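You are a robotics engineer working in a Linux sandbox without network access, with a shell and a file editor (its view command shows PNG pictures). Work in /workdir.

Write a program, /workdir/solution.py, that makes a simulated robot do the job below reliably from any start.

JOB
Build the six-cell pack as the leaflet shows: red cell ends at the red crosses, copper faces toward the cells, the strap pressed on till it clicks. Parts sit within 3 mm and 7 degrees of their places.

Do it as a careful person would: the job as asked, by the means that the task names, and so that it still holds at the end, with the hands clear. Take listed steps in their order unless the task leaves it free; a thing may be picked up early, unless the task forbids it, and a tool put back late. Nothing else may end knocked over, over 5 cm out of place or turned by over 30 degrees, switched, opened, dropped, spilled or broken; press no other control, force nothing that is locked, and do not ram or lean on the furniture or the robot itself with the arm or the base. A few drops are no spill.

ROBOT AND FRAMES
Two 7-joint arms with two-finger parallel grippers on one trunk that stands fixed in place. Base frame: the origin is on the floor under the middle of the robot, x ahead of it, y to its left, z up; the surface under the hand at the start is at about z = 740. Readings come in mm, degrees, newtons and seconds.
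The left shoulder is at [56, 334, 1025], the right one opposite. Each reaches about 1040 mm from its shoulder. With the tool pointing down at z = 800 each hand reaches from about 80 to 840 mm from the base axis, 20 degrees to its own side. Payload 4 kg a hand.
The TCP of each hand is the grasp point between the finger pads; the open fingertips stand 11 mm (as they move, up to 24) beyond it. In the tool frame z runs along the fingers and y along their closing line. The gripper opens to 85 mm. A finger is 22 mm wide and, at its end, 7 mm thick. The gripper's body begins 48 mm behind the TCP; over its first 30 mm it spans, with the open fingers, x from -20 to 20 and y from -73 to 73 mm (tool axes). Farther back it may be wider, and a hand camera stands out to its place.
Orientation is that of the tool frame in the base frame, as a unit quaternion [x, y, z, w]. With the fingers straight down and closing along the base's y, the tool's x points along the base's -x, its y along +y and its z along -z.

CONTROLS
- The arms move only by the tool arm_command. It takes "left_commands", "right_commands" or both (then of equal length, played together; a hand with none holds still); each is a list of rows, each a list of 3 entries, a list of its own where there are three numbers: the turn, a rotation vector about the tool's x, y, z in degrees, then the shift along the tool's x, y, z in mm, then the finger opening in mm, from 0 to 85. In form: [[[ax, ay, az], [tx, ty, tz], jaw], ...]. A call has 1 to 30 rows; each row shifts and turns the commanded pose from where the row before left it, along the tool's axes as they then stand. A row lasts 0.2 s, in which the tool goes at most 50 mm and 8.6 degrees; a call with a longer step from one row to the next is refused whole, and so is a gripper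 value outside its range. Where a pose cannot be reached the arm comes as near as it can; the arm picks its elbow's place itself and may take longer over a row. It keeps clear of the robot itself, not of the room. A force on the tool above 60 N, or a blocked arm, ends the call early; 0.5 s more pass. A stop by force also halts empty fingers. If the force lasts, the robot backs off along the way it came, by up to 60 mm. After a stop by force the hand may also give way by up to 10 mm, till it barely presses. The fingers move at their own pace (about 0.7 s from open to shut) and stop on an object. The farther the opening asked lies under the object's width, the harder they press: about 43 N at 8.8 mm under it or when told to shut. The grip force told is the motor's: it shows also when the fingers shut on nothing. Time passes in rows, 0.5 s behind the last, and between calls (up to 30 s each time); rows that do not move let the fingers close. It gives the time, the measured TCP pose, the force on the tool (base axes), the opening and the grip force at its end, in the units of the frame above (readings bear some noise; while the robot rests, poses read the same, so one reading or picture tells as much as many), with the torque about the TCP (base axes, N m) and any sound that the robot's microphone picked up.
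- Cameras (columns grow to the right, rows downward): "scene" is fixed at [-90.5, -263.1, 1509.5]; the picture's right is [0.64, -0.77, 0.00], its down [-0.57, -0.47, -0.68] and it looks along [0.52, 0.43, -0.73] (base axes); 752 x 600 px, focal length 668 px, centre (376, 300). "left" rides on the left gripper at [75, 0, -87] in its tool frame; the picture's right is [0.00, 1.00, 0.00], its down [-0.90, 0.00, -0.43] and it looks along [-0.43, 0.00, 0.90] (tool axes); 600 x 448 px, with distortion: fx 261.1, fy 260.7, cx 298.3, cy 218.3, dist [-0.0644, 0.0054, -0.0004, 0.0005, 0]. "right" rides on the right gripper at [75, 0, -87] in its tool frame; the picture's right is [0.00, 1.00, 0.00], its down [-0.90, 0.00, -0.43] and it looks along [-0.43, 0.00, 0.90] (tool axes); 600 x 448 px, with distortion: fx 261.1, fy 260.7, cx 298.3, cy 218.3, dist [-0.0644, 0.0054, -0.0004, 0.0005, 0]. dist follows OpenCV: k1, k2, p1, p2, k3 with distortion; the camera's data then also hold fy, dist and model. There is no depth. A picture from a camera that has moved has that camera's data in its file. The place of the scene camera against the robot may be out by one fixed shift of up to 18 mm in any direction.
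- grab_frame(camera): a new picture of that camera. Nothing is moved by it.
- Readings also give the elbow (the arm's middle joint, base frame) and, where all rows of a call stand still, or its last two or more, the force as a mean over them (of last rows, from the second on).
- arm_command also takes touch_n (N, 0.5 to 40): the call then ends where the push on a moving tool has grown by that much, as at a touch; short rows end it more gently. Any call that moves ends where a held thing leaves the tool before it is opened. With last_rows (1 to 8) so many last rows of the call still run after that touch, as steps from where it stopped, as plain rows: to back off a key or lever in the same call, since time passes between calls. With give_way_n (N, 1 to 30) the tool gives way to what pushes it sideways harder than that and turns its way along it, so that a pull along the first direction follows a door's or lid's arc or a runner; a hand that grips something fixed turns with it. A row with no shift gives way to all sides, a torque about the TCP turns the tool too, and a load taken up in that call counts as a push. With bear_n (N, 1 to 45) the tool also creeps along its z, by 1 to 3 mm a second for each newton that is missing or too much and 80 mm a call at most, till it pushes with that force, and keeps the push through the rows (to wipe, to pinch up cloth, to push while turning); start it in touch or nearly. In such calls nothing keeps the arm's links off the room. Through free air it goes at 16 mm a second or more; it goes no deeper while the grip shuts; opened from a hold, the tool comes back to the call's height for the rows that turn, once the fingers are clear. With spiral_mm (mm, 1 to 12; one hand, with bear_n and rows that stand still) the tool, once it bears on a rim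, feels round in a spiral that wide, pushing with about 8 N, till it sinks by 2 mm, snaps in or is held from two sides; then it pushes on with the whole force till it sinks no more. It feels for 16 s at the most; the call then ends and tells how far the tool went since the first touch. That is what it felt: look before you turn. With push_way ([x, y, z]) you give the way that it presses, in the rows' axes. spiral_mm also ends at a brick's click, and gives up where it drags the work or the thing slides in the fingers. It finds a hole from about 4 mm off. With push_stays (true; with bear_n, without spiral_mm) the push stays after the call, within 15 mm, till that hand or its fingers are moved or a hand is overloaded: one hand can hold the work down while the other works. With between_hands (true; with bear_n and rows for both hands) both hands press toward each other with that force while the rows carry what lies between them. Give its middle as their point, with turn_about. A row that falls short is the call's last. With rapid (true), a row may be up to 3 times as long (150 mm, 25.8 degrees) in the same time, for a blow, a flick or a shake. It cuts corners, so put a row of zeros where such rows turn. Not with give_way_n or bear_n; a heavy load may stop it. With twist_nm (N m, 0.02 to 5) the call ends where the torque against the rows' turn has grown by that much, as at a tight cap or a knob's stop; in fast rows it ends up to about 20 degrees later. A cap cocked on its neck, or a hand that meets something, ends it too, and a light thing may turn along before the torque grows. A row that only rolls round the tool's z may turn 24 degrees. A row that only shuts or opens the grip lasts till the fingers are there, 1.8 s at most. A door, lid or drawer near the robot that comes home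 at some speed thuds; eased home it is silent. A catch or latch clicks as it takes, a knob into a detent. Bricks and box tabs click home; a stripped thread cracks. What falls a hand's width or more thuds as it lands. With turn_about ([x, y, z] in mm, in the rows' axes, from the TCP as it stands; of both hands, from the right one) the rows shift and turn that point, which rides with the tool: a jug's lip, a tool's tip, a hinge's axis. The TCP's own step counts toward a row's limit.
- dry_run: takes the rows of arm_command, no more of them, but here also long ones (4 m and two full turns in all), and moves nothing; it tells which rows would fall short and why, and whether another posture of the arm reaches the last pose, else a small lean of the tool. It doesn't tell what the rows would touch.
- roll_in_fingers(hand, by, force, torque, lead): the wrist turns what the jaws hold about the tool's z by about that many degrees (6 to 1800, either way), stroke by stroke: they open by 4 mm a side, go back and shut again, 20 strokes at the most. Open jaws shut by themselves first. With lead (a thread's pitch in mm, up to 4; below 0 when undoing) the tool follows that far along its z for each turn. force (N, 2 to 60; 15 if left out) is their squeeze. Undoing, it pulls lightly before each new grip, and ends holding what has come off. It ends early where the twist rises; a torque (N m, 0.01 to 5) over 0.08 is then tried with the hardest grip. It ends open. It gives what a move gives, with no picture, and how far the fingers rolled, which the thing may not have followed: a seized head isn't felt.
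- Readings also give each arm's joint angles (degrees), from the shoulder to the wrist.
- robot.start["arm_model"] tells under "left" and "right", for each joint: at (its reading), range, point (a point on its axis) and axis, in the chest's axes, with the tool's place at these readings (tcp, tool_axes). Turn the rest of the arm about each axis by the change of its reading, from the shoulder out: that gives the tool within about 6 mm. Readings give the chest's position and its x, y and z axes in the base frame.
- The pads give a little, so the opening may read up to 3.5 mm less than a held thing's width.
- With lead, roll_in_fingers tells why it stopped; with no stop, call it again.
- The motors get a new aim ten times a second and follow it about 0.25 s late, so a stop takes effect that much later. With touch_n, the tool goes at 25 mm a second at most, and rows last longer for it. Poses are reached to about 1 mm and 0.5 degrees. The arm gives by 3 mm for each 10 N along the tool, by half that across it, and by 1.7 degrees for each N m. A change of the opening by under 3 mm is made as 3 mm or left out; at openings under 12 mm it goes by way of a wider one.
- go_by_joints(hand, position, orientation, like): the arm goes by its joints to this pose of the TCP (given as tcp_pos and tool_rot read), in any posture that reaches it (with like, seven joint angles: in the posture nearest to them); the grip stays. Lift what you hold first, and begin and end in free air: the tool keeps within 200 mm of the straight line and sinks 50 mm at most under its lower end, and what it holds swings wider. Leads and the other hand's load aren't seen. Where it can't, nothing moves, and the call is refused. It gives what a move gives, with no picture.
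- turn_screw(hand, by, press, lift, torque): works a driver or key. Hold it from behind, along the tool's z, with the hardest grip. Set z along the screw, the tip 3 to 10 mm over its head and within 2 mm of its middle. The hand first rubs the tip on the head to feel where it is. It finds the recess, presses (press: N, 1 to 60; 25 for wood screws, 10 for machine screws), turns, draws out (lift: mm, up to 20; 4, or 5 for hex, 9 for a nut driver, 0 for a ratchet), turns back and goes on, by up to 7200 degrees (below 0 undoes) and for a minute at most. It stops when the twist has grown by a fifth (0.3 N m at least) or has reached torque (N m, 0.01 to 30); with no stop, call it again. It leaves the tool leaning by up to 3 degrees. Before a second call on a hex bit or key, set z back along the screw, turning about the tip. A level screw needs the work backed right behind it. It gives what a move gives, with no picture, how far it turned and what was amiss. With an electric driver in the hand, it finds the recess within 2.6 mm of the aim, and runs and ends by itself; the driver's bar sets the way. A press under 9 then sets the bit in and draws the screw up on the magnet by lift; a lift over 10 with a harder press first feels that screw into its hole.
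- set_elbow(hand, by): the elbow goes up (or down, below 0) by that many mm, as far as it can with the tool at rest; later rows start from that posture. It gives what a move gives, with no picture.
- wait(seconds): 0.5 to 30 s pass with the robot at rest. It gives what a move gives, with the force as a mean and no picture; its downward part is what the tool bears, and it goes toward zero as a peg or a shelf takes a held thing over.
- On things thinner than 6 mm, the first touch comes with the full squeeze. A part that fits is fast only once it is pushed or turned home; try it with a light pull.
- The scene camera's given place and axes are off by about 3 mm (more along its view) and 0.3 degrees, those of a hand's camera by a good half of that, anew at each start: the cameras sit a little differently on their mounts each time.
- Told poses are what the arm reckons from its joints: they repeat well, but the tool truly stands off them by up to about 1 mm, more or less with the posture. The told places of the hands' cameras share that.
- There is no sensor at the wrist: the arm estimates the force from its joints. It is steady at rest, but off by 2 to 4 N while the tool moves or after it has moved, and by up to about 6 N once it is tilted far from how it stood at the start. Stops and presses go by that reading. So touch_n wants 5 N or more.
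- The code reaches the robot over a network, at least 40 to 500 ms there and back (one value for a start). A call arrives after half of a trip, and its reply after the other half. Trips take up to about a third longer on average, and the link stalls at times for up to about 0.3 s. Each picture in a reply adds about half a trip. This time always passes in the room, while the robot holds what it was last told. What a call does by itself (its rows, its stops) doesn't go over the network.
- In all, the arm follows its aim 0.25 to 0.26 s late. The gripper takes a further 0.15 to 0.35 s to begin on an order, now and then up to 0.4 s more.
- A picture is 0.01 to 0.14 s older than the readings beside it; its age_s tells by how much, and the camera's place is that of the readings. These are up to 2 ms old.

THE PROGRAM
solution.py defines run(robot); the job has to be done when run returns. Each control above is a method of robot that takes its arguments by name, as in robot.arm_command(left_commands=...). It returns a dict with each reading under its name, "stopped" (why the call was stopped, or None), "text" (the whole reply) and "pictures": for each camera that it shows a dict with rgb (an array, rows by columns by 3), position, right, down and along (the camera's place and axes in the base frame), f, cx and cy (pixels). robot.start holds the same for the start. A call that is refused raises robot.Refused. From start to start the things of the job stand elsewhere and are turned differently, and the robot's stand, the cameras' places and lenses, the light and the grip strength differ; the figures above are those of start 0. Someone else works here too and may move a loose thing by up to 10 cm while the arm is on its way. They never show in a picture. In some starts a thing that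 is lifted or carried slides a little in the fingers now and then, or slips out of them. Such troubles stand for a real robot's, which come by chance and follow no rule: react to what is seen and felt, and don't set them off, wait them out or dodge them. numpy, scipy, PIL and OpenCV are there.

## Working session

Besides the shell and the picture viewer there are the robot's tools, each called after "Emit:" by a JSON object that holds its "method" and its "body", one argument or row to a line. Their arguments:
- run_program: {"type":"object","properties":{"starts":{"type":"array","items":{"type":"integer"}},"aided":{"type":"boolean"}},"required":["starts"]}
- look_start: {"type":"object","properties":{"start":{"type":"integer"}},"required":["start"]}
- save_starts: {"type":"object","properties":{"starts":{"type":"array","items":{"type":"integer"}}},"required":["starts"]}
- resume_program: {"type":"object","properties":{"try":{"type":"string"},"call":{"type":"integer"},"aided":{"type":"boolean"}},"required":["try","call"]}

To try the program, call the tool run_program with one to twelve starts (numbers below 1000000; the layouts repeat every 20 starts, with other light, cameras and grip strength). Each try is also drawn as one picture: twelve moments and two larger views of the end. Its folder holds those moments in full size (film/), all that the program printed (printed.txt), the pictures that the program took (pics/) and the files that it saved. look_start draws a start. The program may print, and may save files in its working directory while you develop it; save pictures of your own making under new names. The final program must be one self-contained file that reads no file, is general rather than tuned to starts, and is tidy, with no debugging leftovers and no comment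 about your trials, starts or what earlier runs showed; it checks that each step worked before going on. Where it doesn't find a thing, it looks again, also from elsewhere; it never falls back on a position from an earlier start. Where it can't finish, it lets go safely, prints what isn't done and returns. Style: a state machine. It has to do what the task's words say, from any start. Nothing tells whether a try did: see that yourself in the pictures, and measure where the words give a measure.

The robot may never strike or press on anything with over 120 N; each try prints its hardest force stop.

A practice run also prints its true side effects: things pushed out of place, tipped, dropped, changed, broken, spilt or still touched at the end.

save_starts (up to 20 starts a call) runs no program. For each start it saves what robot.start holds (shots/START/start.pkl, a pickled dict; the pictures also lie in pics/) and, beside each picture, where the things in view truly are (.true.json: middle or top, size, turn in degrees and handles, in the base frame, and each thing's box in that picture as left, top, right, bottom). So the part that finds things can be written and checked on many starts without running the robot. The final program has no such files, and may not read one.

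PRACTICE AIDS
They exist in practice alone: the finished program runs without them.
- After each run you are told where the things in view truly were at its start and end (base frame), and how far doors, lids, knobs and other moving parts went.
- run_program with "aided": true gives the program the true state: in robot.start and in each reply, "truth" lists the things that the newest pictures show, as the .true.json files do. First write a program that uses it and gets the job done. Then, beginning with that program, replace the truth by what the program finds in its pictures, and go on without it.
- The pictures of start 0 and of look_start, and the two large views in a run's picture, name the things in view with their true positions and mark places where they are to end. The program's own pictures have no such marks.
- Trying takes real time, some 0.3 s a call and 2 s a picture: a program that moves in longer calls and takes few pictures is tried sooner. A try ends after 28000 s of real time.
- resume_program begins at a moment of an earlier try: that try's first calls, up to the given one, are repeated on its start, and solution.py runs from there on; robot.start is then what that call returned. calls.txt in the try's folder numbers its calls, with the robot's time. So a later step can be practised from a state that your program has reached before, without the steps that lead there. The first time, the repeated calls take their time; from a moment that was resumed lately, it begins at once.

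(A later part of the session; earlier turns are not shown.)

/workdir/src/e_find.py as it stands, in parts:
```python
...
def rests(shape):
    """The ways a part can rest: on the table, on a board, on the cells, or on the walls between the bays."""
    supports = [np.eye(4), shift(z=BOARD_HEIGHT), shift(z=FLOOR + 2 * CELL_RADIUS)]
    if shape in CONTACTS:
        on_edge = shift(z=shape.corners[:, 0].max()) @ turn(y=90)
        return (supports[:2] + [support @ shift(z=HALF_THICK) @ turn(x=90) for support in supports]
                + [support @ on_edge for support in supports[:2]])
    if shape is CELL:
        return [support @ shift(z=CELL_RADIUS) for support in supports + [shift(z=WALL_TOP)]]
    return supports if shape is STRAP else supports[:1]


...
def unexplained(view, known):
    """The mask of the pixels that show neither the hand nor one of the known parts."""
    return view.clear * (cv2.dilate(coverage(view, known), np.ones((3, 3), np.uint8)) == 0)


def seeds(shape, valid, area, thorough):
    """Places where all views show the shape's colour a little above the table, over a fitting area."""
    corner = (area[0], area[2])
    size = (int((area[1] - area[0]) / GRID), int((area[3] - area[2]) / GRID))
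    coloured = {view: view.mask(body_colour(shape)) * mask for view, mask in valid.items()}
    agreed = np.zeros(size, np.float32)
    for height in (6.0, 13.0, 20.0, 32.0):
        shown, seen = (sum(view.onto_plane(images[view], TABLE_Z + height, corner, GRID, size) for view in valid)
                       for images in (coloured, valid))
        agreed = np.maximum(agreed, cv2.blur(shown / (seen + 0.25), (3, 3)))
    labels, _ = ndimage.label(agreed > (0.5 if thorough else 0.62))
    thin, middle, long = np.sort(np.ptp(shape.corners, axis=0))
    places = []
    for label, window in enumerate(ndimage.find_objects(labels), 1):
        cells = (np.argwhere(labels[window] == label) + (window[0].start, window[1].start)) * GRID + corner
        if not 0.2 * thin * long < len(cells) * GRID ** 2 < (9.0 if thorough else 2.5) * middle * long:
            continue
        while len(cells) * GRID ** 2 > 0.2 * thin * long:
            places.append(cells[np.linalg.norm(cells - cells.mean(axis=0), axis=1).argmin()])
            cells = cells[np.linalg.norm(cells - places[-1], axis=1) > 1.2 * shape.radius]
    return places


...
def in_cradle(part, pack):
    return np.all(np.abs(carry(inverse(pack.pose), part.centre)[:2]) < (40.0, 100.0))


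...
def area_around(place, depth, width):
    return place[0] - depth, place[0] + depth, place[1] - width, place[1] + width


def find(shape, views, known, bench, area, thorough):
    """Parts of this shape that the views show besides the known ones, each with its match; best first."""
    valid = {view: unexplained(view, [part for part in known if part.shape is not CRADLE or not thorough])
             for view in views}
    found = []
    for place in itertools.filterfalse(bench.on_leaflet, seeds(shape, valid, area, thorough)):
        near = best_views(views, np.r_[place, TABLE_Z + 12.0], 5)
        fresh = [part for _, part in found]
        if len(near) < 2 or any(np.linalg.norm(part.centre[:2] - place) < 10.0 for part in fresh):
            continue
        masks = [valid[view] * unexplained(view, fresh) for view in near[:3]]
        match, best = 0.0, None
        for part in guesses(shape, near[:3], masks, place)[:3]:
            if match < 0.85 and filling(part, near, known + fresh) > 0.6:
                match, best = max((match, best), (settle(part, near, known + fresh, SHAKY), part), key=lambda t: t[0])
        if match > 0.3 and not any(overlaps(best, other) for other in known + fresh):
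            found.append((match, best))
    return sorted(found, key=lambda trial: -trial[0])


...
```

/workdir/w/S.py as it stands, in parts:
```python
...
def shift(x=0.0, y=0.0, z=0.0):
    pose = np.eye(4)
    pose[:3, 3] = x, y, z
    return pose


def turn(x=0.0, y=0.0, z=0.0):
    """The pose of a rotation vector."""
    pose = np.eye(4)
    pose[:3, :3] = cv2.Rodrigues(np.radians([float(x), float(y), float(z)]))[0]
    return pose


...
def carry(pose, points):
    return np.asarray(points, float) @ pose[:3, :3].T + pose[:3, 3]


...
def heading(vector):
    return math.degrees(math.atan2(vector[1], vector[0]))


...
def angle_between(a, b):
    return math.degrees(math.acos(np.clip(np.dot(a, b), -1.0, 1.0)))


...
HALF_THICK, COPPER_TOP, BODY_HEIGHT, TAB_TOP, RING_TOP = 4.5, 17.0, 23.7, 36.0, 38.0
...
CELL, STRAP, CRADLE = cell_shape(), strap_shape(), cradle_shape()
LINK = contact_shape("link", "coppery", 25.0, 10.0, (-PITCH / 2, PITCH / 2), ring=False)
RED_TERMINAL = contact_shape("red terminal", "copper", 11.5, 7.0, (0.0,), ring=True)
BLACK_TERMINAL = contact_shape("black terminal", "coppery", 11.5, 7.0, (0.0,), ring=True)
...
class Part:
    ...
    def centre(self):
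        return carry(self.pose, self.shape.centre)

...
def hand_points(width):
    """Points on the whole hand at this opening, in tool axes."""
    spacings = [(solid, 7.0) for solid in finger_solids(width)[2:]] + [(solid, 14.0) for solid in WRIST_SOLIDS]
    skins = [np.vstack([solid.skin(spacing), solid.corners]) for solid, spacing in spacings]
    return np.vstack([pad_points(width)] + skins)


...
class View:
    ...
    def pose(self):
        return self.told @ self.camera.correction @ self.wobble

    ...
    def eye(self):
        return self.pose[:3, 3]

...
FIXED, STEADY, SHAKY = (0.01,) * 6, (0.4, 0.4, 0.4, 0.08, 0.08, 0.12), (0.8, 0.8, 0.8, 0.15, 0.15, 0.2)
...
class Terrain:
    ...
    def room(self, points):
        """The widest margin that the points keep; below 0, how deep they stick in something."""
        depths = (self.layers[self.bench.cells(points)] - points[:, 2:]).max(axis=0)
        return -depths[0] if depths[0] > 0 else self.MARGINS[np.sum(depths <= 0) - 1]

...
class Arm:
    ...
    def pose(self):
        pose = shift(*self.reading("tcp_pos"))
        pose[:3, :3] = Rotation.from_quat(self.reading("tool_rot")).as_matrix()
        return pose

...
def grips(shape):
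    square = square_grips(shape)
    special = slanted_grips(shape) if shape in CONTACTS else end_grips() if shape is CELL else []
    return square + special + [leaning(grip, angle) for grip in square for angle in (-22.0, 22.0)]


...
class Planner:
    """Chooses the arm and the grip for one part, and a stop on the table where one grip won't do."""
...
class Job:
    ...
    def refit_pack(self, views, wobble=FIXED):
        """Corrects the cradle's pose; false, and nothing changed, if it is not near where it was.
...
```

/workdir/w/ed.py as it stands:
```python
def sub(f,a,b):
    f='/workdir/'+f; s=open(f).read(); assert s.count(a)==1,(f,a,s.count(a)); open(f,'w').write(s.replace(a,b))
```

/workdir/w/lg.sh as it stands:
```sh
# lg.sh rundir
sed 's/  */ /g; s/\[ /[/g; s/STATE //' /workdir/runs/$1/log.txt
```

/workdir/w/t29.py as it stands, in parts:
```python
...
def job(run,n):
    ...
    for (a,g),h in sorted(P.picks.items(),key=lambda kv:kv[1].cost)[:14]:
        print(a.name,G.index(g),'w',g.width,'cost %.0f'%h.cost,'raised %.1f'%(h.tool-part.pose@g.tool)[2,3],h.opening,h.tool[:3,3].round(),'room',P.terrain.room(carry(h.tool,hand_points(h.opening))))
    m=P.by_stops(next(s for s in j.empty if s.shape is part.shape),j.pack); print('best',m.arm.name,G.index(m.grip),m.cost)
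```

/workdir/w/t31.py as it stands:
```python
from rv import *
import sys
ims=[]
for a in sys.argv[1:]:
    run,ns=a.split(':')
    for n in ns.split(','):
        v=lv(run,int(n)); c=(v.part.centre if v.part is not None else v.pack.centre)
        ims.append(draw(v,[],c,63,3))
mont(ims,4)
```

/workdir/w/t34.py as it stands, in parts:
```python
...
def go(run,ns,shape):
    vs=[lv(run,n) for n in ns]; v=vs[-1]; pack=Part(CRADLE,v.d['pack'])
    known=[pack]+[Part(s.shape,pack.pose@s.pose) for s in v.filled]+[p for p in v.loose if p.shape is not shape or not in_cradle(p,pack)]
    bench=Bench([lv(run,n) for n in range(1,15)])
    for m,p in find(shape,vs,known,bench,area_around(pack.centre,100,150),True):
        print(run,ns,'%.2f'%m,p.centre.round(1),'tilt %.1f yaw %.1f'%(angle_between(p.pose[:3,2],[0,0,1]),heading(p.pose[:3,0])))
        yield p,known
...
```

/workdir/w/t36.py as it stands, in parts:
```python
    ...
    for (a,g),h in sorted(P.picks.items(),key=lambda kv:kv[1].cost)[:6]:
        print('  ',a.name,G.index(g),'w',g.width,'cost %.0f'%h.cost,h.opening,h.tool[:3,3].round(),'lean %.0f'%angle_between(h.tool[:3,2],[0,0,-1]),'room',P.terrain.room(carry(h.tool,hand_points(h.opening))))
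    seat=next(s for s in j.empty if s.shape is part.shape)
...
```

Emit:
{"method": "run_program", "body": {
  "starts": [902,903,909,910,912,913,914],
  "aided": true
}}

```text
start 902: the program ran to its end; ended at 1290 s after 921 calls; force stops 0; side effects: none; picture: runs/039_start902/film.png
truly, at the start (base frame, mm): green cell middle [401.0, 92.0, 759.0], turned -92.0 degrees; green cell middle [399.0, 46.0, 759.0], turned -92.0 degrees; green cell middle [398.0, 0.0, 759.0], turned -92.0 degrees; green cell middle [396.0, -45.0, 759.0], turned -92.0 degrees; green cell middle [395.0, -91.0, 759.0], turned -92.0 degrees; green cell middle [393.0, -134.0, 759.0], turned -92.0 degrees; cell link middle [293.0, 175.0, 758.0], turned -9.0 degrees; cell link middle [479.0, 135.0, 758.0], turned -175.0 degrees; cell link middle [369.0, 208.0, 758.0], turned -82.0 degrees; cell link middle [569.0, 123.0, 745.0], turned -145.0 degrees; cell link middle [488.0, -277.0, 758.0], turned -33.0 degrees; red terminal middle [575.0, -38.0, 759.0], turned 31.0 degrees; black terminal middle [251.0, -6.0, 759.0], turned -38.0 degrees; cell strap middle [326.0, -22.0, 749.0], turned 94.0 degrees; leaflet middle [700.0, 11.0, 873.0], turned -90.0 degrees; cell cradle middle [512.0, -10.0, 759.0], turned -90.0 degrees
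truly, at the end (base frame, mm): green cell middle [514.0, -76.0, 756.0], turned 90.0 degrees; green cell middle [514.0, 57.0, 756.0], turned 90.0 degrees; green cell middle [514.0, 31.0, 756.0], turned -90.0 degrees; green cell middle [514.0, 4.0, 756.0], turned 90.0 degrees; green cell middle [514.0, -22.0, 756.0], turned -90.0 degrees; green cell middle [514.0, -50.0, 756.0], turned 90.0 degrees; cell link middle [542.0, 44.0, 763.0], turned 90.0 degrees; cell link middle [486.0, 17.0, 763.0], turned -90.0 degrees; cell link middle [541.0, -63.0, 763.0], turned 90.0 degrees; cell link middle [486.0, -36.0, 763.0], turned -90.0 degrees; cell link middle [541.0, -10.0, 763.0], turned 90.0 degrees; red terminal middle [487.0, 58.0, 764.0], turned -90.0 degrees; black terminal middle [486.0, -76.0, 764.0], turned -90.0 degrees; cell strap middle [514.0, -9.0, 778.0], turned 90.0 degrees; white lamp lens middle [428.0, -546.0, 746.0], turned -90.0 degrees; white lamp lens middle [358.0, -551.0, 746.0], turned -90.0 degrees
injected drop: cell
aim: the part left the fingers
1 of 14: cell seated
2 of 14: cell seated
3 of 14: cell seated
4 of 14: cell seated
5 of 14: cell seated
injected drop: cell
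aim: the part left the fingers
7 of 14: link seated
8 of 14: link seated
9 of 14: link seated
10 of 14: link seated
examine: no way for the right hand
11 of 14: link seated
injected drop: black terminal
aim: the part left the fingers
12 of 14: black terminal seated
13 of 14: red terminal seated
14 of 14: strap seated
the pack is built
[1289.7 c141] end pictures 128 troubles 4 steps 159

start 903: the program ran to its end; ended at 990 s after 741 calls; force stops 0; side effects: none; picture: runs/039_start903/film.png
truly, at the start (base frame, mm): green cell middle [421.0, -7.0, 759.0], turned -88.0 degrees; green cell middle [423.0, -53.0, 759.0], turned -88.0 degrees; green cell middle [424.0, -99.0, 759.0], turned -88.0 degrees; green cell middle [426.0, -145.0, 759.0], turned -88.0 degrees; green cell middle [427.0, -191.0, 759.0], turned -88.0 degrees; green cell middle [428.0, -233.0, 759.0], turned -88.0 degrees; cell link middle [377.0, 121.0, 766.0], turned -78.0 degrees; cell link middle [469.0, 43.0, 758.0], turned -178.0 degrees; cell link middle [483.0, 91.0, 766.0], turned -92.0 degrees; cell link middle [590.0, 77.0, 745.0], turned -101.0 degrees; cell link middle [601.0, -203.0, 758.0], turned 117.0 degrees; red terminal middle [305.0, 49.0, 759.0], turned -157.0 degrees; black terminal middle [351.0, -18.0, 759.0], turned 65.0 degrees; cell strap middle [290.0, -117.0, 749.0], turned 90.0 degrees; terminal board middle [462.0, -305.0, 746.0], turned -90.0 degrees; cell cradle middle [512.0, -110.0, 759.0], turned -90.0 degrees
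truly, at the end (base frame, mm): green cell middle [517.0, -125.0, 756.0], turned -89.0 degrees; green cell middle [516.0, -45.0, 756.0], turned 91.0 degrees; green cell middle [516.0, -71.0, 756.0], turned -89.0 degrees; green cell middle [517.0, -98.0, 756.0], turned 90.0 degrees; green cell middle [518.0, -178.0, 756.0], turned -91.0 degrees; green cell middle [517.0, -152.0, 756.0], turned 91.0 degrees; cell link middle [545.0, -111.0, 763.0], turned 91.0 degrees; cell link middle [546.0, -164.0, 763.0], turned 91.0 degrees; cell link middle [544.0, -57.0, 763.0], turned 91.0 degrees; cell link middle [490.0, -138.0, 763.0], turned -89.0 degrees; cell link middle [489.0, -85.0, 763.0], turned -89.0 degrees; red terminal middle [489.0, -44.0, 764.0], turned -89.0 degrees; black terminal middle [491.0, -179.0, 764.0], turned -90.0 degrees; cell strap middle [517.0, -111.0, 778.0], turned 91.0 degrees; yellow lamp lens middle [428.0, -574.0, 746.0], turned -90.0 degrees; yellow lamp lens middle [358.0, -579.0, 746.0], turned -90.0 degrees
1 of 14: cell seated
2 of 14: cell seated
3 of 14: cell seated
injected drop: cell
aim: the part left the fingers
4 of 14: cell seated
5 of 14: cell seated
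injected drop: cell
aim: the part left the fingers
6 of 14: cell seated
injected drop: link
aim: the part left the fingers
7 of 14: link seated
8 of 14: link seated
9 of 14: link seated
10 of 14: link seated
11 of 14: link seated
12 of 14: black terminal seated
13 of 14: red terminal seated
14 of 14: strap seated
the pack is built
[ 990.2 c112] end pictures 110 troubles 3 steps 134

start 909: the program ran to its end; ended at 986 s after 747 calls; force stops 0; side effects: none; picture: runs/039_start909/film.png
truly, at the start (base frame, mm): green cell middle [383.0, 105.0, 759.0], turned -88.0 degrees; green cell middle [385.0, 59.0, 759.0], turned -88.0 degrees; green cell middle [386.0, 13.0, 759.0], turned -88.0 degrees; green cell middle [388.0, -33.0, 759.0], turned -88.0 degrees; green cell middle [390.0, -79.0, 759.0], turned -88.0 degrees; green cell middle [391.0, -121.0, 759.0], turned -88.0 degrees; cell link middle [286.0, 139.0, 758.0], turned 109.0 degrees; cell link middle [435.0, 207.0, 766.0], turned 96.0 degrees; cell link middle [263.0, 64.0, 758.0], turned -22.0 degrees; cell link middle [672.0, 257.0, 758.0], turned 77.0 degrees; cell link middle [310.0, -230.0, 758.0], turned 46.0 degrees; red terminal middle [373.0, -189.0, 759.0], turned 16.0 degrees; black terminal middle [564.0, -219.0, 759.0], turned 110.0 degrees; cell strap middle [325.0, -10.0, 749.0], turned -90.0 degrees; tall blue damper stay middle [550.0, 291.0, 774.0], turned -90.0 degrees; aerial tube middle [486.0, 289.0, 797.0], turned -90.0 degrees
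truly, at the end (base frame, mm): green cell middle [514.0, 58.0, 756.0], turned 89.0 degrees; green cell middle [514.0, -76.0, 756.0], turned -90.0 degrees; cell link middle [542.0, 45.0, 763.0], turned 90.0 degrees; black terminal middle [486.0, -76.0, 764.0], turned -91.0 degrees; cell strap middle [514.0, -9.0, 778.0], turned -90.0 degrees; white lamp lens middle [428.0, -546.0, 746.0], turned -90.0 degrees; white lamp lens middle [358.0, -551.0, 746.0], turned -90.0 degrees; buggy frame middle [480.0, 583.0, 761.0], turned -90.0 degrees; yellow lamp lens middle [428.0, -474.0, 746.0], turned -90.0 degrees; yellow lamp lens middle [358.0, -479.0, 746.0], turned -90.0 degrees; lamp pod middle [515.0, -510.0, 755.0], turned -90.0 degrees; pack strap middle [338.0, 503.0, 749.0], turned -90.0 degrees; buffer brace middle [278.0, 525.0, 748.0], turned 0.0 degrees; reflector middle [428.0, -402.0, 746.0], turned -90.0 degrees; drive pack middle [312.0, 690.0, 751.0], turned -90.0 degrees; reflector middle [358.0, -407.0, 746.0], turned -90.0 degrees
1 of 14: cell seated
injected drop: cell
aim: the part left the fingers
3 of 14: cell seated
4 of 14: cell seated
5 of 14: cell seated
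6 of 14: cell seated
7 of 14: link seated
8 of 14: link seated
9 of 14: link seated
10 of 14: link seated
injected drop: link
aim: the part left the fingers
a link is missing
a cell shows badly in its seat, but lies nowhere else
a cell shows badly in its seat, but lies nowhere else
11 of 14: link seated
12 of 14: black terminal seated
13 of 14: red terminal seated
injected drop: strap
aim: the part left the fingers
14 of 14: strap seated
the pack is built
[ 986.2 c132] end pictures 120 troubles 3 steps 130

start 910: the program ran to its end; ended at 1785 s after 1053 calls; force stops 0; side effects: none; picture: runs/039_start910/film.png
truly, at the start (base frame, mm): green cell middle [442.0, 50.0, 759.0], turned -92.0 degrees; green cell middle [441.0, 4.0, 759.0], turned -92.0 degrees; green cell middle [439.0, -42.0, 759.0], turned -92.0 degrees; green cell middle [437.0, -88.0, 759.0], turned -92.0 degrees; green cell middle [435.0, -134.0, 759.0], turned -92.0 degrees; green cell middle [433.0, -176.0, 759.0], turned -92.0 degrees; cell link middle [297.0, -197.0, 758.0], turned 179.0 degrees; cell link middle [313.0, -60.0, 758.0], turned -106.0 degrees; cell link middle [453.0, 156.0, 766.0], turned -169.0 degrees; cell link middle [572.0, 176.0, 747.0], turned -54.0 degrees; cell link middle [326.0, -237.0, 758.0], turned -31.0 degrees; red terminal middle [489.0, -327.0, 759.0], turned 109.0 degrees; black terminal middle [561.0, -193.0, 759.0], turned 115.0 degrees; cell strap middle [368.0, -35.0, 749.0], turned -89.0 degrees; link board middle [510.0, 126.0, 746.0], turned -96.0 degrees; aerial tube middle [536.0, 239.0, 797.0], turned -90.0 degrees
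truly, at the end (base frame, mm): green cell middle [563.0, -21.0, 756.0], turned -91.0 degrees; green cell middle [563.0, 6.0, 756.0], turned 90.0 degrees; green cell middle [563.0, -47.0, 756.0], turned 90.0 degrees; green cell middle [563.0, -74.0, 756.0], turned -91.0 degrees; green cell middle [563.0, -101.0, 756.0], turned 91.0 degrees; green cell middle [562.0, -127.0, 756.0], turned -90.0 degrees; cell link middle [590.0, -115.0, 763.0], turned 90.0 degrees; cell link middle [591.0, -61.0, 763.0], turned 90.0 degrees; cell link middle [591.0, -7.0, 763.0], turned 90.0 degrees; cell link middle [535.0, -87.0, 763.0], turned -90.0 degrees; cell link middle [536.0, -34.0, 763.0], turned -90.0 degrees; red terminal middle [489.0, -327.0, 759.0], turned 109.0 degrees; black terminal middle [566.0, -111.0, 771.0], turned -66.0 degrees; cell strap middle [368.0, -35.0, 749.0], turned -89.0 degrees; yellow lamp lens middle [408.0, -529.0, 746.0], turned -90.0 degrees; white lamp lens middle [408.0, -601.0, 746.0], turned -90.0 degrees
1 of 14: cell seated
2 of 14: cell seated
3 of 14: cell seated
injected drop: cell
aim: the part left the fingers
4 of 14: cell seated
5 of 14: cell seated
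6 of 14: cell seated
7 of 14: link seated
8 of 14: link seated
9 of 14: link seated
10 of 14: link seated
injected drop: link
aim: the part left the fingers
11 of 14: link seated
injected drop: black terminal
aim: the part left the fingers
a black terminal is not where it was
no grip suits a black terminal
a black terminal is not where it was
a black terminal is missing
a cell shows badly in its seat, but lies nowhere else
a black terminal is missing
a black terminal is not where it was
no grip suits a black terminal
a black terminal is not where it was
not done: black terminal, red terminal, strap
[1784.7 c276] end pictures 189 troubles 3 steps 146

start 912: the program ran to its end; ended at 1524 s after 1013 calls; force stops 0; side effects: none; picture: runs/039_start912/film.png
truly, at the start (base frame, mm): green cell middle [440.0, 46.0, 759.0], turned -88.0 degrees; green cell middle [442.0, 0.0, 759.0], turned -88.0 degrees; green cell middle [444.0, -46.0, 759.0], turned -88.0 degrees; green cell middle [445.0, -92.0, 759.0], turned -88.0 degrees; green cell middle [447.0, -138.0, 759.0], turned -88.0 degrees; green cell middle [449.0, -181.0, 759.0], turned -88.0 degrees; cell link middle [371.0, 158.0, 758.0], turned -177.0 degrees; cell link middle [518.0, 80.0, 758.0], turned 14.0 degrees; cell link middle [447.0, 194.0, 750.0], turned -152.0 degrees; cell link middle [631.0, 128.0, 758.0], turned 93.0 degrees; cell link middle [318.0, -276.0, 758.0], turned 173.0 degrees; red terminal middle [501.0, 14.0, 759.0], turned 100.0 degrees; black terminal middle [304.0, -156.0, 759.0], turned 116.0 degrees; cell strap middle [355.0, 6.0, 749.0], turned 85.0 degrees; aerial tube middle [536.0, 239.0, 797.0], turned -90.0 degrees; tall blue damper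 stay middle [600.0, 241.0, 774.0], turned -90.0 degrees
truly, at the end (base frame, mm): green cell middle [565.0, -127.0, 756.0], turned -90.0 degrees; green cell middle [565.0, -47.0, 756.0], turned 89.0 degrees; green cell middle [565.0, 7.0, 756.0], turned 90.0 degrees; green cell middle [565.0, -20.0, 756.0], turned -89.0 degrees; green cell middle [565.0, -74.0, 756.0], turned -89.0 degrees; green cell middle [564.0, -101.0, 756.0], turned 90.0 degrees; cell link middle [560.0, -115.0, 786.0], turned -88.0 degrees; cell link middle [593.0, -61.0, 763.0], turned 90.0 degrees; cell link middle [537.0, -33.0, 763.0], turned -89.0 degrees; cell link middle [593.0, -7.0, 763.0], turned 90.0 degrees; cell link middle [593.0, -115.0, 763.0], turned 90.0 degrees; red terminal middle [501.0, 14.0, 759.0], turned 100.0 degrees; black terminal middle [304.0, -156.0, 759.0], turned 116.0 degrees; cell strap middle [355.0, 6.0, 749.0], turned 85.0 degrees; yellow lamp lens middle [408.0, -529.0, 746.0], turned -90.0 degrees; white lamp lens middle [408.0, -601.0, 746.0], turned -90.0 degrees
1 of 14: cell seated
injected drop: cell
aim: the part left the fingers
2 of 14: cell seated
3 of 14: cell seated
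4 of 14: cell seated
5 of 14: cell seated
6 of 14: cell seated
injected drop: link
aim: the part left the fingers
7 of 14: link seated
8 of 14: link seated
9 of 14: link seated
10 of 14: link seated
a link is missing
injected drop: link
aim: the part left the fingers
a link is missing
a cell shows badly in its seat, but lies nowhere else
a cell shows badly in its seat, but lies nowhere else
a link is missing
a link is missing
a cell shows badly in its seat, but lies nowhere else
a cell shows badly in its seat, but lies nowhere else
a link is missing
a link is missing
a cell shows badly in its seat, but lies nowhere else
a cell shows badly in its seat, but lies nowhere else
a link is missing
a link is missing
a cell shows badly in its seat, but lies nowhere else
a cell shows badly in its seat, but lies nowhere else
a link is missing
not done: link, black terminal, red terminal, strap
[1524.3 c260] end pictures 183 troubles 3 steps 140

start 913: the program ran to its end; ended at 1556 s after 1068 calls; force stops 0; side effects: none; picture: runs/039_start913/film.png
truly, at the start (base frame, mm): green cell middle [397.0, 99.0, 759.0], turned -92.0 degrees; green cell middle [395.0, 53.0, 759.0], turned -92.0 degrees; green cell middle [393.0, 7.0, 759.0], turned -92.0 degrees; green cell middle [391.0, -39.0, 759.0], turned -92.0 degrees; green cell middle [389.0, -85.0, 759.0], turned -92.0 degrees; green cell middle [387.0, -127.0, 759.0], turned -92.0 degrees; cell link middle [465.0, 134.0, 758.0], turned 152.0 degrees; cell link middle [327.0, 192.0, 758.0], turned 68.0 degrees; cell link middle [623.0, 235.0, 758.0], turned 166.0 degrees; cell link middle [543.0, 128.0, 747.0], turned 132.0 degrees; cell link middle [329.0, -243.0, 758.0], turned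 -122.0 degrees; red terminal middle [536.0, -296.0, 759.0], turned -148.0 degrees; black terminal middle [264.0, -168.0, 759.0], turned 95.0 degrees; cell strap middle [263.0, 5.0, 749.0], turned -97.0 degrees; aerial tube middle [486.0, 289.0, 797.0], turned -90.0 degrees; tall blue damper stay middle [550.0, 291.0, 774.0], turned -90.0 degrees
truly, at the end (base frame, mm): green cell middle [514.0, 54.0, 756.0], turned 90.0 degrees; green cell middle [514.0, 1.0, 756.0], turned 90.0 degrees; green cell middle [514.0, 28.0, 756.0], turned -91.0 degrees; green cell middle [513.0, -26.0, 756.0], turned -90.0 degrees; green cell middle [514.0, -53.0, 756.0], turned 90.0 degrees; green cell middle [513.0, -79.0, 756.0], turned -90.0 degrees; cell link middle [541.0, -12.0, 763.0], turned 90.0 degrees; cell link middle [486.0, -39.0, 763.0], turned -90.0 degrees; cell link middle [541.0, 41.0, 763.0], turned 90.0 degrees; cell link middle [485.0, 14.0, 763.0], turned -90.0 degrees; cell link middle [541.0, -66.0, 763.0], turned 90.0 degrees; red terminal middle [536.0, -296.0, 759.0], turned -148.0 degrees; black terminal middle [501.0, -95.0, 770.0], turned 160.0 degrees; cell strap middle [263.0, 5.0, 749.0], turned -97.0 degrees; white lamp lens middle [428.0, -546.0, 746.0], turned -90.0 degrees; white lamp lens middle [358.0, -551.0, 746.0], turned -90.0 degrees
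injected drop: cell
aim: the part left the fingers
1 of 14: cell seated
2 of 14: cell seated
3 of 14: cell seated
4 of 14: cell seated
5 of 14: cell seated
6 of 14: cell seated
7 of 14: link seated
8 of 14: link seated
injected drop: link
aim: the part left the fingers
9 of 14: link seated
10 of 14: link seated
11 of 14: link seated
injected drop: black terminal
aim: the part left the fingers
no grip suits a black terminal
a black terminal is not where it was
no grip suits a black terminal
no grip suits a black terminal
a black terminal is not where it was
a black terminal is missing
a black terminal is missing
no grip suits a black terminal
not done: black terminal, red terminal, strap
[1556.0 c290] end pictures 185 troubles 3 steps 150

start 914: the program ran to its end; ended at 1168 s after 859 calls; force stops 0; side effects: none; picture: runs/039_start914/film.png
truly, at the start (base frame, mm): green cell middle [455.0, 153.0, 759.0], turned -90.0 degrees; green cell middle [455.0, 107.0, 759.0], turned -90.0 degrees; green cell middle [455.0, 61.0, 759.0], turned -90.0 degrees; green cell middle [455.0, 15.0, 759.0], turned -90.0 degrees; green cell middle [455.0, -31.0, 759.0], turned -90.0 degrees; green cell middle [455.0, -73.0, 759.0], turned -90.0 degrees; cell link middle [304.0, 60.0, 758.0], turned 21.0 degrees; cell link middle [458.0, 219.0, 758.0], turned -115.0 degrees; cell link middle [654.0, 265.0, 766.0], turned 71.0 degrees; cell link middle [508.0, 205.0, 758.0], turned -91.0 degrees; cell link middle [322.0, -151.0, 758.0], turned 169.0 degrees; red terminal middle [377.0, -130.0, 759.0], turned -45.0 degrees; black terminal middle [452.0, -165.0, 767.0], turned 27.0 degrees; cell strap middle [383.0, 62.0, 749.0], turned -98.0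 degrees; terminal board middle [507.0, -145.0, 746.0], turned -86.0 degrees; reflector middle [478.0, -280.0, 746.0], turned -90.0 degrees
truly, at the end (base frame, mm): green cell middle [568.0, -30.0, 756.0], turned -90.0 degrees; green cell middle [567.0, 50.0, 756.0], turned 90.0 degrees; green cell middle [566.0, 103.0, 756.0], turned 90.0 degrees; green cell middle [567.0, 77.0, 756.0], turned -89.0 degrees; green cell middle [567.0, 24.0, 756.0], turned -90.0 degrees; green cell middle [567.0, -3.0, 756.0], turned 91.0 degrees; cell link middle [539.0, 63.0, 763.0], turned -89.0 degrees; cell link middle [595.0, 37.0, 763.0], turned 91.0 degrees; cell link middle [595.0, -17.0, 763.0], turned 91.0 degrees; cell link middle [539.0, 9.0, 763.0], turned -90.0 degrees; cell link middle [594.0, 91.0, 763.0], turned 91.0 degrees; red terminal middle [538.0, 103.0, 764.0], turned -89.0 degrees; black terminal middle [540.0, -31.0, 764.0], turned -89.0 degrees; cell strap middle [567.0, 36.0, 778.0], turned -89.0 degrees; pack strap middle [388.0, 553.0, 749.0], turned -90.0 degrees; white lamp lens middle [408.0, -501.0, 746.0], turned -90.0 degrees
1 of 14: cell seated
2 of 14: cell seated
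3 of 14: cell seated
4 of 14: cell seated
injected drop: cell
aim: the part left the fingers
5 of 14: cell seated
6 of 14: cell seated
injected drop: link
aim: the part left the fingers
7 of 14: link seated
8 of 14: link seated
9 of 14: link seated
aim: the part left the fingers
10 of 14: link seated
no grip suits a link
11 of 14: link seated
12 of 14: black terminal seated
13 of 14: red terminal seated
injected drop: strap
aim: the part left the fingers
14 of 14: strap seated
the pack is built
[1168.1 c141] end pictures 128 troubles 4 steps 144
```

```bash
cd /workdir; for s in 910 913 912; do echo "== $s"; L=$(grep -n "DROPPED" runs/039_start$s/log.txt | tail -1 | cut -d: -f1); K=black; [ $s = 912 ] && K=link; bash w/lg.sh 039_start$s | sed -n "$L,+260p" | grep -v "route room\|truth cradle [-0-9 ]*y-*[0-9]* t0;$\|fit cradle\|find red\|find strap\|find cradle\|find_cradle\|locate\| loose \|sits" | awk '/ view /{n=$3; if(!p){first=n}; p=1; last=n; next} {if(p){printf "[v%s-%s] ", first, last}; p=0; print}' | cut -c1-160 | head -24; done
```

```text
== 910
[1043.8] DROPPED black terminal [5. 17. 0.] 5
[1045.1] recover
[1048.9] search
[v93-95] [1060.4] find black terminal []
[1060.4] survey
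[v96-109] [1126.1] find black terminal [('0.54', [365, 312, 775]), ('0.38', [537, -493, 752]), ('0.35', [565, -458, 753])]
[1126.1] find black terminal [('0.54', [365, 312, 775]), ('0.40', [536, -493, 753]), ('0.38', [371, 328, 760]), ('0.35', [565, -458, 753])]
[1126.1] choose
[1126.1] move black terminal [364.66 311.74 774.51] tilt 74 left grip 33 cost 137 STOP [284.73 -132.4 748.24] up -0.1
[1126.1] examine
[v110-110] [1160.6] truth rminal 566 -111 771 y-66 t90;
[v111-111] [1164.2] truth rminal 566 -111 771 y-66 t90;
[1164.2] settle black terminal 0.36 sense 1.03 at [365.7 311.4 770.9] d [1. -0.3 -3.6] [-0.2 -0.7 -4.7] tilt 74.6
[1164.2] search
[v112-112] [1171.5] truth
[v113-113] [1187.7] truth
[v114-114] [1200.8] truth
[1200.8] find black terminal [('0.70', [481, 414, 753]), ('0.62', [365, 311, 773]), ('0.47', [498, 302, 760]), ('0.46', [463, 423, 752]), ('0.44', [491, 369, 76
[1200.8] choose
[1200.8] survey
[v115-128] [1271.2] find black terminal [('0.46', [365, 312, 774]), ('0.36', [536, -494, 753])]
[1271.2] find black terminal [('0.46', [365, 312, 774]), ('0.36', [536, -493, 752]), ('0.33', [372, 328, 760])]
[1271.2] choose
[1271.2] move black terminal [364.82 311.58 774.23] tilt 75 left grip 32 cost 134 STOP [338. 156. 740.] up 1.0
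== 913
[1012.1] DROPPED black terminal [13. 25. 0.] -22
[1013.2] recover
[1016.7] search
[v99-101] [1026.1] find black terminal [('0.59', [510, -98, 763]), ('0.35', [493, -102, 755])]
[1026.1] choose
[1026.1] survey
[v102-115] [1081.8] find black terminal [('0.48', [321, 378, 751])]
[1081.8] find black terminal [('0.46', [321, 368, 768]), ('0.40', [321, 357, 769])]
[1081.8] choose
[1081.8] move black terminal [320.88 367.76 767.66] tilt 16 left grip 22 cost 109 STOP [298.87 -156.5 740. ] up 1.0
[1081.8] examine
[v116-116] [1123.4] truth rminal 501 -95 770 y160 t113;
[v117-117] [1127.4] truth rminal 501 -95 770 y160 t113;
[1127.4] settle black terminal 0.16 sense -0.04 at [314.9 370.9 766.1] d [-6. 3.2 -1.6] [-17.8 47. 157.7] tilt 18.8
[1127.4] search
[v118-118] [1141.7] truth
[v119-119] [1154.6] truth
[v120-120] [1166.7] truth
[1166.7] find black terminal [('0.78', [445, 430, 754]), ('0.60', [317, 363, 772]), ('0.51', [449, 352, 760]), ('0.47', [444, 420, 760]), ('0.31', [420, 475, 75
[1166.7] choose
[1166.7] survey
[v121-134] [1223.1] find black terminal [('0.56', [323, 364, 763]), ('0.41', [204, -474, 760])]
[1223.1] choose
[1223.1] survey
== 912
[1064.8] DROPPED link [22. -31. 0.] 2
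[1066.1] recover
[1069.7] search
[v109-109] [1073.2] truth
[v110-111] [1080.3] find link []
[1080.3] survey
[v112-125] [1139.8] find link []
[1139.8] find link []
[1139.8] find black terminal [('0.93', [304, -156, 760]), ('0.48', [366, 311, 774]), ('0.42', [536, -494, 753])]
[1139.8] choose
[1139.8] inspect
[v126-129] [1182.3] find cell []
[1182.3] find link [('0.38', [561, -109, 779])]
[1182.3] choose
[1182.3] survey
[v130-143] [1245.8] find link []
[1245.8] find link [('0.31', [475, -519, 747])]
[1245.8] find black terminal [('0.74', [304, -156, 758]), ('0.46', [368, 312, 775]), ('0.42', [536, -492, 753])]
[1245.8] choose
[1245.8] inspect
[v144-147] [1294.6] find cell []
[1294.6] find link [('0.38', [561, -122, 776])]
[1294.6] choose
[1294.6] survey
```

```bash
cd /workdir/w; python t31.py 039_start910:93,94,95 039_start913:99,100,101 039_start912:109,110,111,126,127,128; cat ../src/c_view.py | sed -n 1,110p
```

```text
# ---------------------------------------------------------------- pictures

def ramp(values, zero, one):
    return np.clip((values - zero) / (one - zero), 0.0, 1.0)


def pick(image, pixels):
    """Interpolated values of an image at an array of (column, row) places."""
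    flat = pixels.reshape(-1, 2).astype(np.float32)
    padded = np.vstack([flat, np.zeros((-len(flat) % 512 or 512, 2), np.float32)]).reshape(-1, 512, 2)
    values = cv2.remap(image, padded, None, cv2.INTER_LINEAR).reshape(-1, *image.shape[2:])
    return values[:len(flat)].reshape(pixels.shape[:-1] + image.shape[2:])


# Soft masks from the brightness against the table's, red over green (warm) and green over blue (golden).
COLOURS = {
    "yellow": lambda bright, warm, golden:
        ramp(golden, 0.30, 0.42) * ramp(warm, 0.40, 0.32) * ramp(warm, -0.02, 0.04),
    "copper": lambda bright, warm, golden:
        ramp(warm, 0.30, 0.38) * ramp(golden, 0.12, 0.19) * ramp(bright, 0.2, 0.35),
    "coppery": lambda bright, warm, golden:
        ramp(warm, 0.22, 0.34) * ramp(golden, 0.08, 0.17) * ramp(warm - golden, -0.18, -0.02),
    "brass": lambda bright, warm, golden:
        ramp(warm, 0.06, 0.14) * ramp(golden, 0.15, 0.23) * ramp(bright, 0.2, 0.35),
    "red": lambda bright, warm, golden:
        ramp(warm - golden, 0.17, 0.33) * ramp(golden, 0.22, 0.14) * ramp(bright, 0.15, 0.25),
    "cross": lambda bright, warm, golden: ramp(warm - golden, 0.03, 0.3),
    "minus": lambda bright, warm, golden: ramp(cv2.GaussianBlur(bright, (0, 0), 5.0) / bright, 1.0, 1.6),
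    "green": lambda bright, warm, golden: ramp(-warm, 0.08, 0.24) * ramp(golden, 0.0, 0.1),
    "blue": lambda bright, warm, golden:
        ramp(-warm - golden, 0.06, 0.26) * ramp(-golden, 0.0, 0.1) * ramp(bright, 0.15, 0.25),
    "dark": lambda bright, warm, golden:
        ramp(bright + 0.3 * ramp(warm, 0.13, 0.22), 0.66, 0.34) * ramp(warm, -0.35, -0.15),
    "glint": lambda bright, warm, golden:
        np.maximum(ramp(cv2.morphologyEx(bright, cv2.MORPH_TOPHAT, DISC), 0.08, 0.2), ramp(golden, 0.25, 0.31))
        * ramp(cv2.dilate(COLOURS["dark"](bright, warm, golden), DISC), 0.1, 0.6),
    "black": lambda bright, warm, golden:
        ramp(bright, 0.62, 0.36) * ramp(np.abs(warm) + np.abs(golden), 0.36, 0.24),
    "grey": lambda bright, warm, golden:
        ramp(np.abs(warm) + np.abs(golden), 0.22, 0.14) * ramp(bright, 0.25, 0.4),
    "wood": lambda bright, warm, golden:
        ramp(warm + golden, 0.13, 0.2) * ramp(warm, -0.03, -0.01) * ramp(warm, 0.42, 0.35)
        * ramp(golden, 0.05, 0.1) * ramp(golden, 0.38, 0.31) * ramp(bright, 0.25, 0.38),
    "paper": lambda bright, warm, golden: ramp(np.abs(warm) + np.abs(golden), 0.25, 0.17) * ramp(bright, 0.5, 0.7),
    "brown": lambda bright, warm, golden: ramp(warm, 0.13, 0.23),
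}
BLENDS = {"cell": ("green", "red"), "link": ("yellow", "copper"), "ring": ("brass",),
          "red terminal": ("red", "copper"), "black terminal": ("dark", "glint", "copper"),
          "pack": ("grey", "green", "red", "yellow", "copper", "black")}
DISC = cv2.getStructuringElement(cv2.MORPH_ELLIPSE, (7, 7))


class Camera:
    """What has been learnt about a hand's camera: its mounting error and its colour cast."""

    WOOD = np.array([1.0, 0.89, 0.70])

    def __init__(self):
        self.correction = np.eye(4)
        self.lever, self.casts = None, []

    def place(self, picture, tool):
        """The camera's pose, tied rigidly to the tool's, so that errors of the arm's readings cancel."""
        pose, axes = np.eye(4), [picture[axis] for axis in ("right", "down", "along")]
        pose[:3, :3] = Rotation.from_matrix(np.transpose(axes)).as_matrix()
        if self.lever is None:
            self.lever = (picture["position"] - tool[:3, 3]) @ pose[:3, :3]
        return shift(*tool[:3, 3]) @ pose @ shift(*self.lever)

    def balance(self, rgb):
        """The picture with the table's wood at its standard hue, and the wood's brightness in it.

        The near half of a picture shows mostly wood, so its middle hue tells the camera's cast.
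        """
        near = rgb[:rgb.shape[0] // 2:3, ::3].reshape(-1, 3) + 0.5
        near = near[near[:, 0] > 40]
        hues = near / near[:, :1]
        if len(self.casts) < 8 and len(near) > 300:
            usual = (np.abs(hues - np.median(hues, axis=0)) < (1, 0.05, 0.08)).all(axis=1) & (near.max(axis=1) < 245)
            if usual.sum() > 300:
                self.casts.append(np.median(hues[usual], axis=0))
        gains = self.WOOD / np.median(self.casts or [self.WOOD], axis=0)
        wood = near[(np.abs(hues * gains - self.WOOD) < (1, 0.09, 0.12)).all(axis=1), 0]
        return rgb * gains.astype(np.float32), np.median(wood) if len(wood) > 300 else 160.0


class View:
    """An undistorted picture with its camera's place and soft masks of the parts' colours."""

    BORDER = 24

    def __init__(self, camera, picture, tool, width):
        self.camera, self.tool, self.width = camera, tool, width
        self.told = camera.place(picture, tool)
        lens = np.array([[picture["f"], 0, picture["cx"]], [0, picture.get("fy", picture["f"]), picture["cy"]],
                         [0, 0, 1]], float)
        self.lens = lens + [[0, 0, self.BORDER], [0, 0, self.BORDER], [0, 0, 0]]
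        rows, columns = picture["rgb"].shape[:2]
        self.size = (columns + 2 * self.BORDER, rows + 2 * self.BORDER)
        u, v = cv2.initUndistortRectifyMap(lens, np.array(picture.get("dist", np.zeros(5)), float), None,
                                           self.lens, self.size, cv2.CV_32FC1)
        rgb, self.level = camera.balance(picture["rgb"].astype(np.float32))
        self.rgb = cv2.remap(rgb, u, v, cv2.INTER_CUBIC, borderMode=cv2.BORDER_REPLICATE)
        self.framed = (u > 1) & (v > 1) & (u < columns - 2) & (v < rows - 2)
        self.masks, self.wobble = {}, np.eye(4)
        red, green, blue = cv2.split(np.maximum(cv2.GaussianBlur(self.rgb, (0, 0), 0.7), 0.0))
        value = np.maximum(np.maximum(red, green), blue) + 4.0
        self.tints = value / np.float32(self.level), (red - green) / value, (green - blue) / value
        self.mask_hand()
```

View /workdir/m.png

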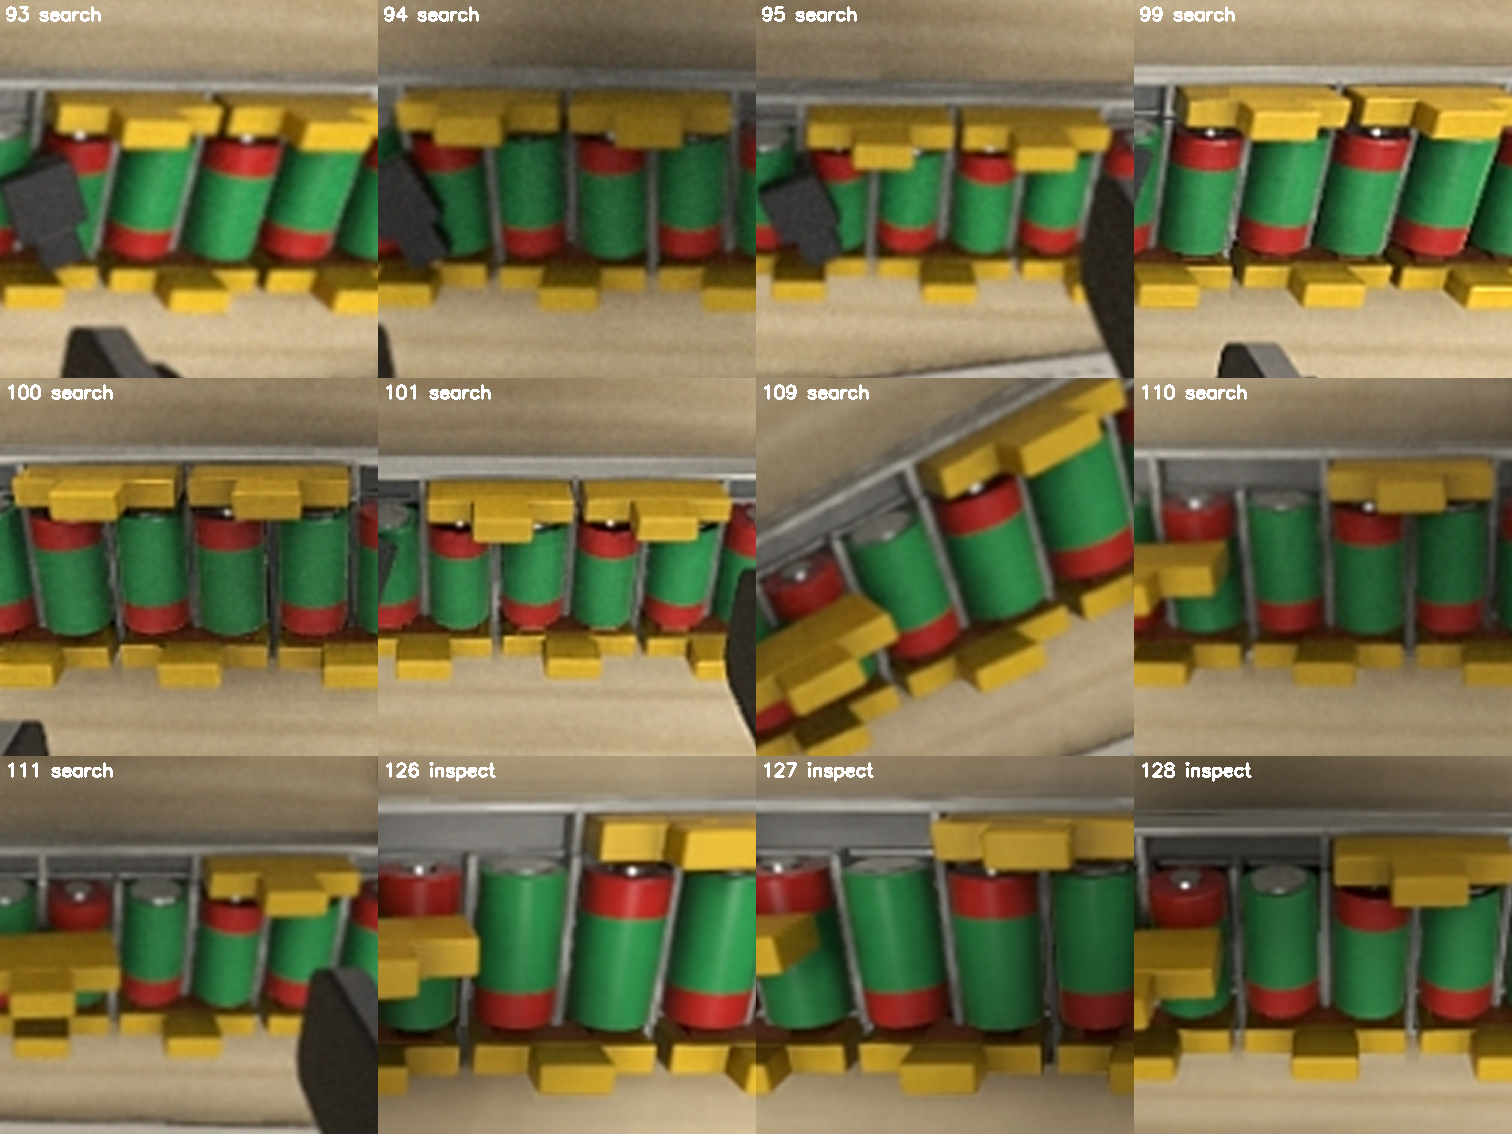

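```bash
cd /workdir/w; python - <<'E'
from ed import sub
sub('src/e_find.py', '''        return (supports[:2] + [support @ shift(z=HALF_THICK) @ turn(x=90) for support in supports]
                + [support @ on_edge for support in supports[:2]])
''', '''        return [support @ attitude for attitude in (np.eye(4), shift(z=HALF_THICK) @ turn(x=90), on_edge)
                for support in supports]
''')
sub('src/e_find.py', "    for height in (6.0, 13.0, 20.0, 32.0):", "    for height in (6.0, 13.0, 20.0, 32.0) + (44.0,) * thorough:")
sub('src/e_find.py', '''    valid = {view: unexplained(view, [part for part in known if part.shape is not CRADLE or not thorough])
             for view in views}
''', '''    beneath = [CRADLE] + [CELL] * (shape is not CELL) if thorough else []       # what the part may lie on
    valid = {view: unexplained(view, [part for part in known if part.shape not in beneath]) for view in views}
''')
E
cd ..; bash build.sh w/dev.py w/x7.py; cd w; cat > t38.py <<'E'
from t29 import *
import time
np.set_printoptions(suppress=True,precision=1)
def go(run,ns,shape,truth):
    j,vs=job(run,ns[-1]); vs=[vs[n-1] for n in ns]
    j.loose=[p for p in j.loose if p.shape is not shape or not in_cradle(p,j.pack)]
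    if len(ns)<6: j.refit_pack(vs,STEADY)
    t=time.time(); f=find(shape,vs,j.known,j.bench,area_around(j.pack.centre,150,190),True)
    print(run,ns[0],truth,'%.1fs'%(time.time()-t))
    for m,p in f[:4]: print('    %.2f'%m,p.centre.round(1),'tilt %.1f yaw %.1f'%(angle_between(p.pose[:3,2],[0,0,1]),heading(p.pose[:3,0])))
    if f and truth:
        part=f[0][1]; j.loose.append(part); P=Planner(j,part); G=grips(shape)
        for (a,g),h in sorted(P.picks.items(),key=lambda kv:kv[1].cost)[:3]:
            print('        ',a.name,G.index(g),'w',g.width,'cost %.0f'%h.cost,h.opening,h.tool[:3,3].round(),'raised %.1f'%(h.tool-part.pose@g.tool)[2,3],'lean %.0f'%angle_between(h.tool[:3,2],[0,0,-1]),'room %.1f'%P.terrain.room(carry(h.tool,hand_points(h.opening))))
go('039_start910',(93,94,95),BLACK_TERMINAL,(566,-111,771))
go('039_start910',tuple(range(96,110)),BLACK_TERMINAL,(566,-111,771))
go('039_start913',(99,100,101),BLACK_TERMINAL,(501,-95,770))
go('039_start913',tuple(range(102,116)),BLACK_TERMINAL,(501,-95,770))
go('039_start912',(109,110,111),LINK,(560,-115,786))
go('039_start912',(126,127,128,129),LINK,(560,-115,786))
for sh in (RED_TERMINAL,BLACK_TERMINAL):
    go('039_start912',(126,127,128,129),sh,None)
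    go('039_start912',(109,110,111),sh,None)
go('039_start910',(93,94,95),RED_TERMINAL,None)
E
python t38.py
```

```text
039_start910 93 (566, -111, 771) 5.8s
    0.42 [ 566.  -111.5  772.1] tilt 88.7 yaw -65.3
         right 10 w 23.0 cost 70 38.0 [ 561. -116.  793.] raised 0.0 lean 5 room 0.0
         left 10 w 23.0 cost 90 38.0 [ 561. -116.  793.] raised 0.0 lean 5 room 0.0
         left 11 w 23.0 cost 90 38.0 [ 561. -116.  793.] raised 0.0 lean 5 room 0.0
039_start910 96 (566, -111, 771) 6.4s
    0.37 [ 564.6 -111.4  773. ] tilt 87.2 yaw -62.4
         right 10 w 23.0 cost 85 30.0 [ 558. -114.  794.] raised 0.0 lean 4 room 0.0
         right 56 w 23.0 cost 93 30.0 [ 563. -111.  797.] raised 0.0 lean 19 room 3.0
         left 10 w 23.0 cost 97 30.0 [ 558. -114.  794.] raised 0.0 lean 4 room 0.0
039_start913 99 (501, -95, 770) 4.8s
    0.42 [502.1 -95.8 770.8] tilt 112.7 yaw 164.6
         right 60 w 38.0 cost 67 53.0 [ 501. -105.  792.] raised 0.0 lean 24 room 6.0
         left 12 w 38.0 cost 83 53.0 [ 496. -102.  789.] raised 0.0 lean 26 room 6.0
         left 13 w 38.0 cost 83 53.0 [ 496. -102.  789.] raised 0.0 lean 26 room 6.0
039_start913 102 (501, -95, 770) 7.2s
    0.48 [ 499.  -103.1  752. ] tilt 89.7 yaw -85.2
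    0.43 [502.4 -95.3 770. ] tilt 106.3 yaw 161.9
039_start912 109 (560, -115, 786) 0.6s
    0.90 [ 559.5 -114.6  786.8] tilt 1.1 yaw -87.2
         right 0 w 20.0 cost 0 35.0 [ 559. -114.  818.] raised 0.0 lean 1 room 12.0
         right 2 w 9.0 cost 3 24.0 [ 559. -114.  819.] raised 0.0 lean 1 room 12.0
         right 3 w 9.0 cost 3 24.0 [ 559. -114.  819.] raised 0.0 lean 1 room 12.0
039_start912 126 (560, -115, 786) 0.6s
    0.89 [ 560.  -115.5  785.7] tilt 0.1 yaw -87.2
         right 0 w 20.0 cost 0 35.0 [ 559. -116.  817.] raised 0.0 lean 0 room 12.0
         right 2 w 9.0 cost 3 24.0 [ 559. -116.  818.] raised 0.0 lean 0 room 12.0
         right 3 w 9.0 cost 3 24.0 [ 559. -116.  818.] raised 0.0 lean 0 room 12.0
039_start912 126 None 2.1s
039_start912 109 None 1.6s
039_start912 126 None 6.2s
    0.46 [566.6 -87.6 767.4] tilt 8.3 yaw -3.2
039_start912 109 None 5.5s
    0.45 [ 539.3 -141.   751.8] tilt 93.8 yaw 85.2
039_start910 93 None 1.7s
```

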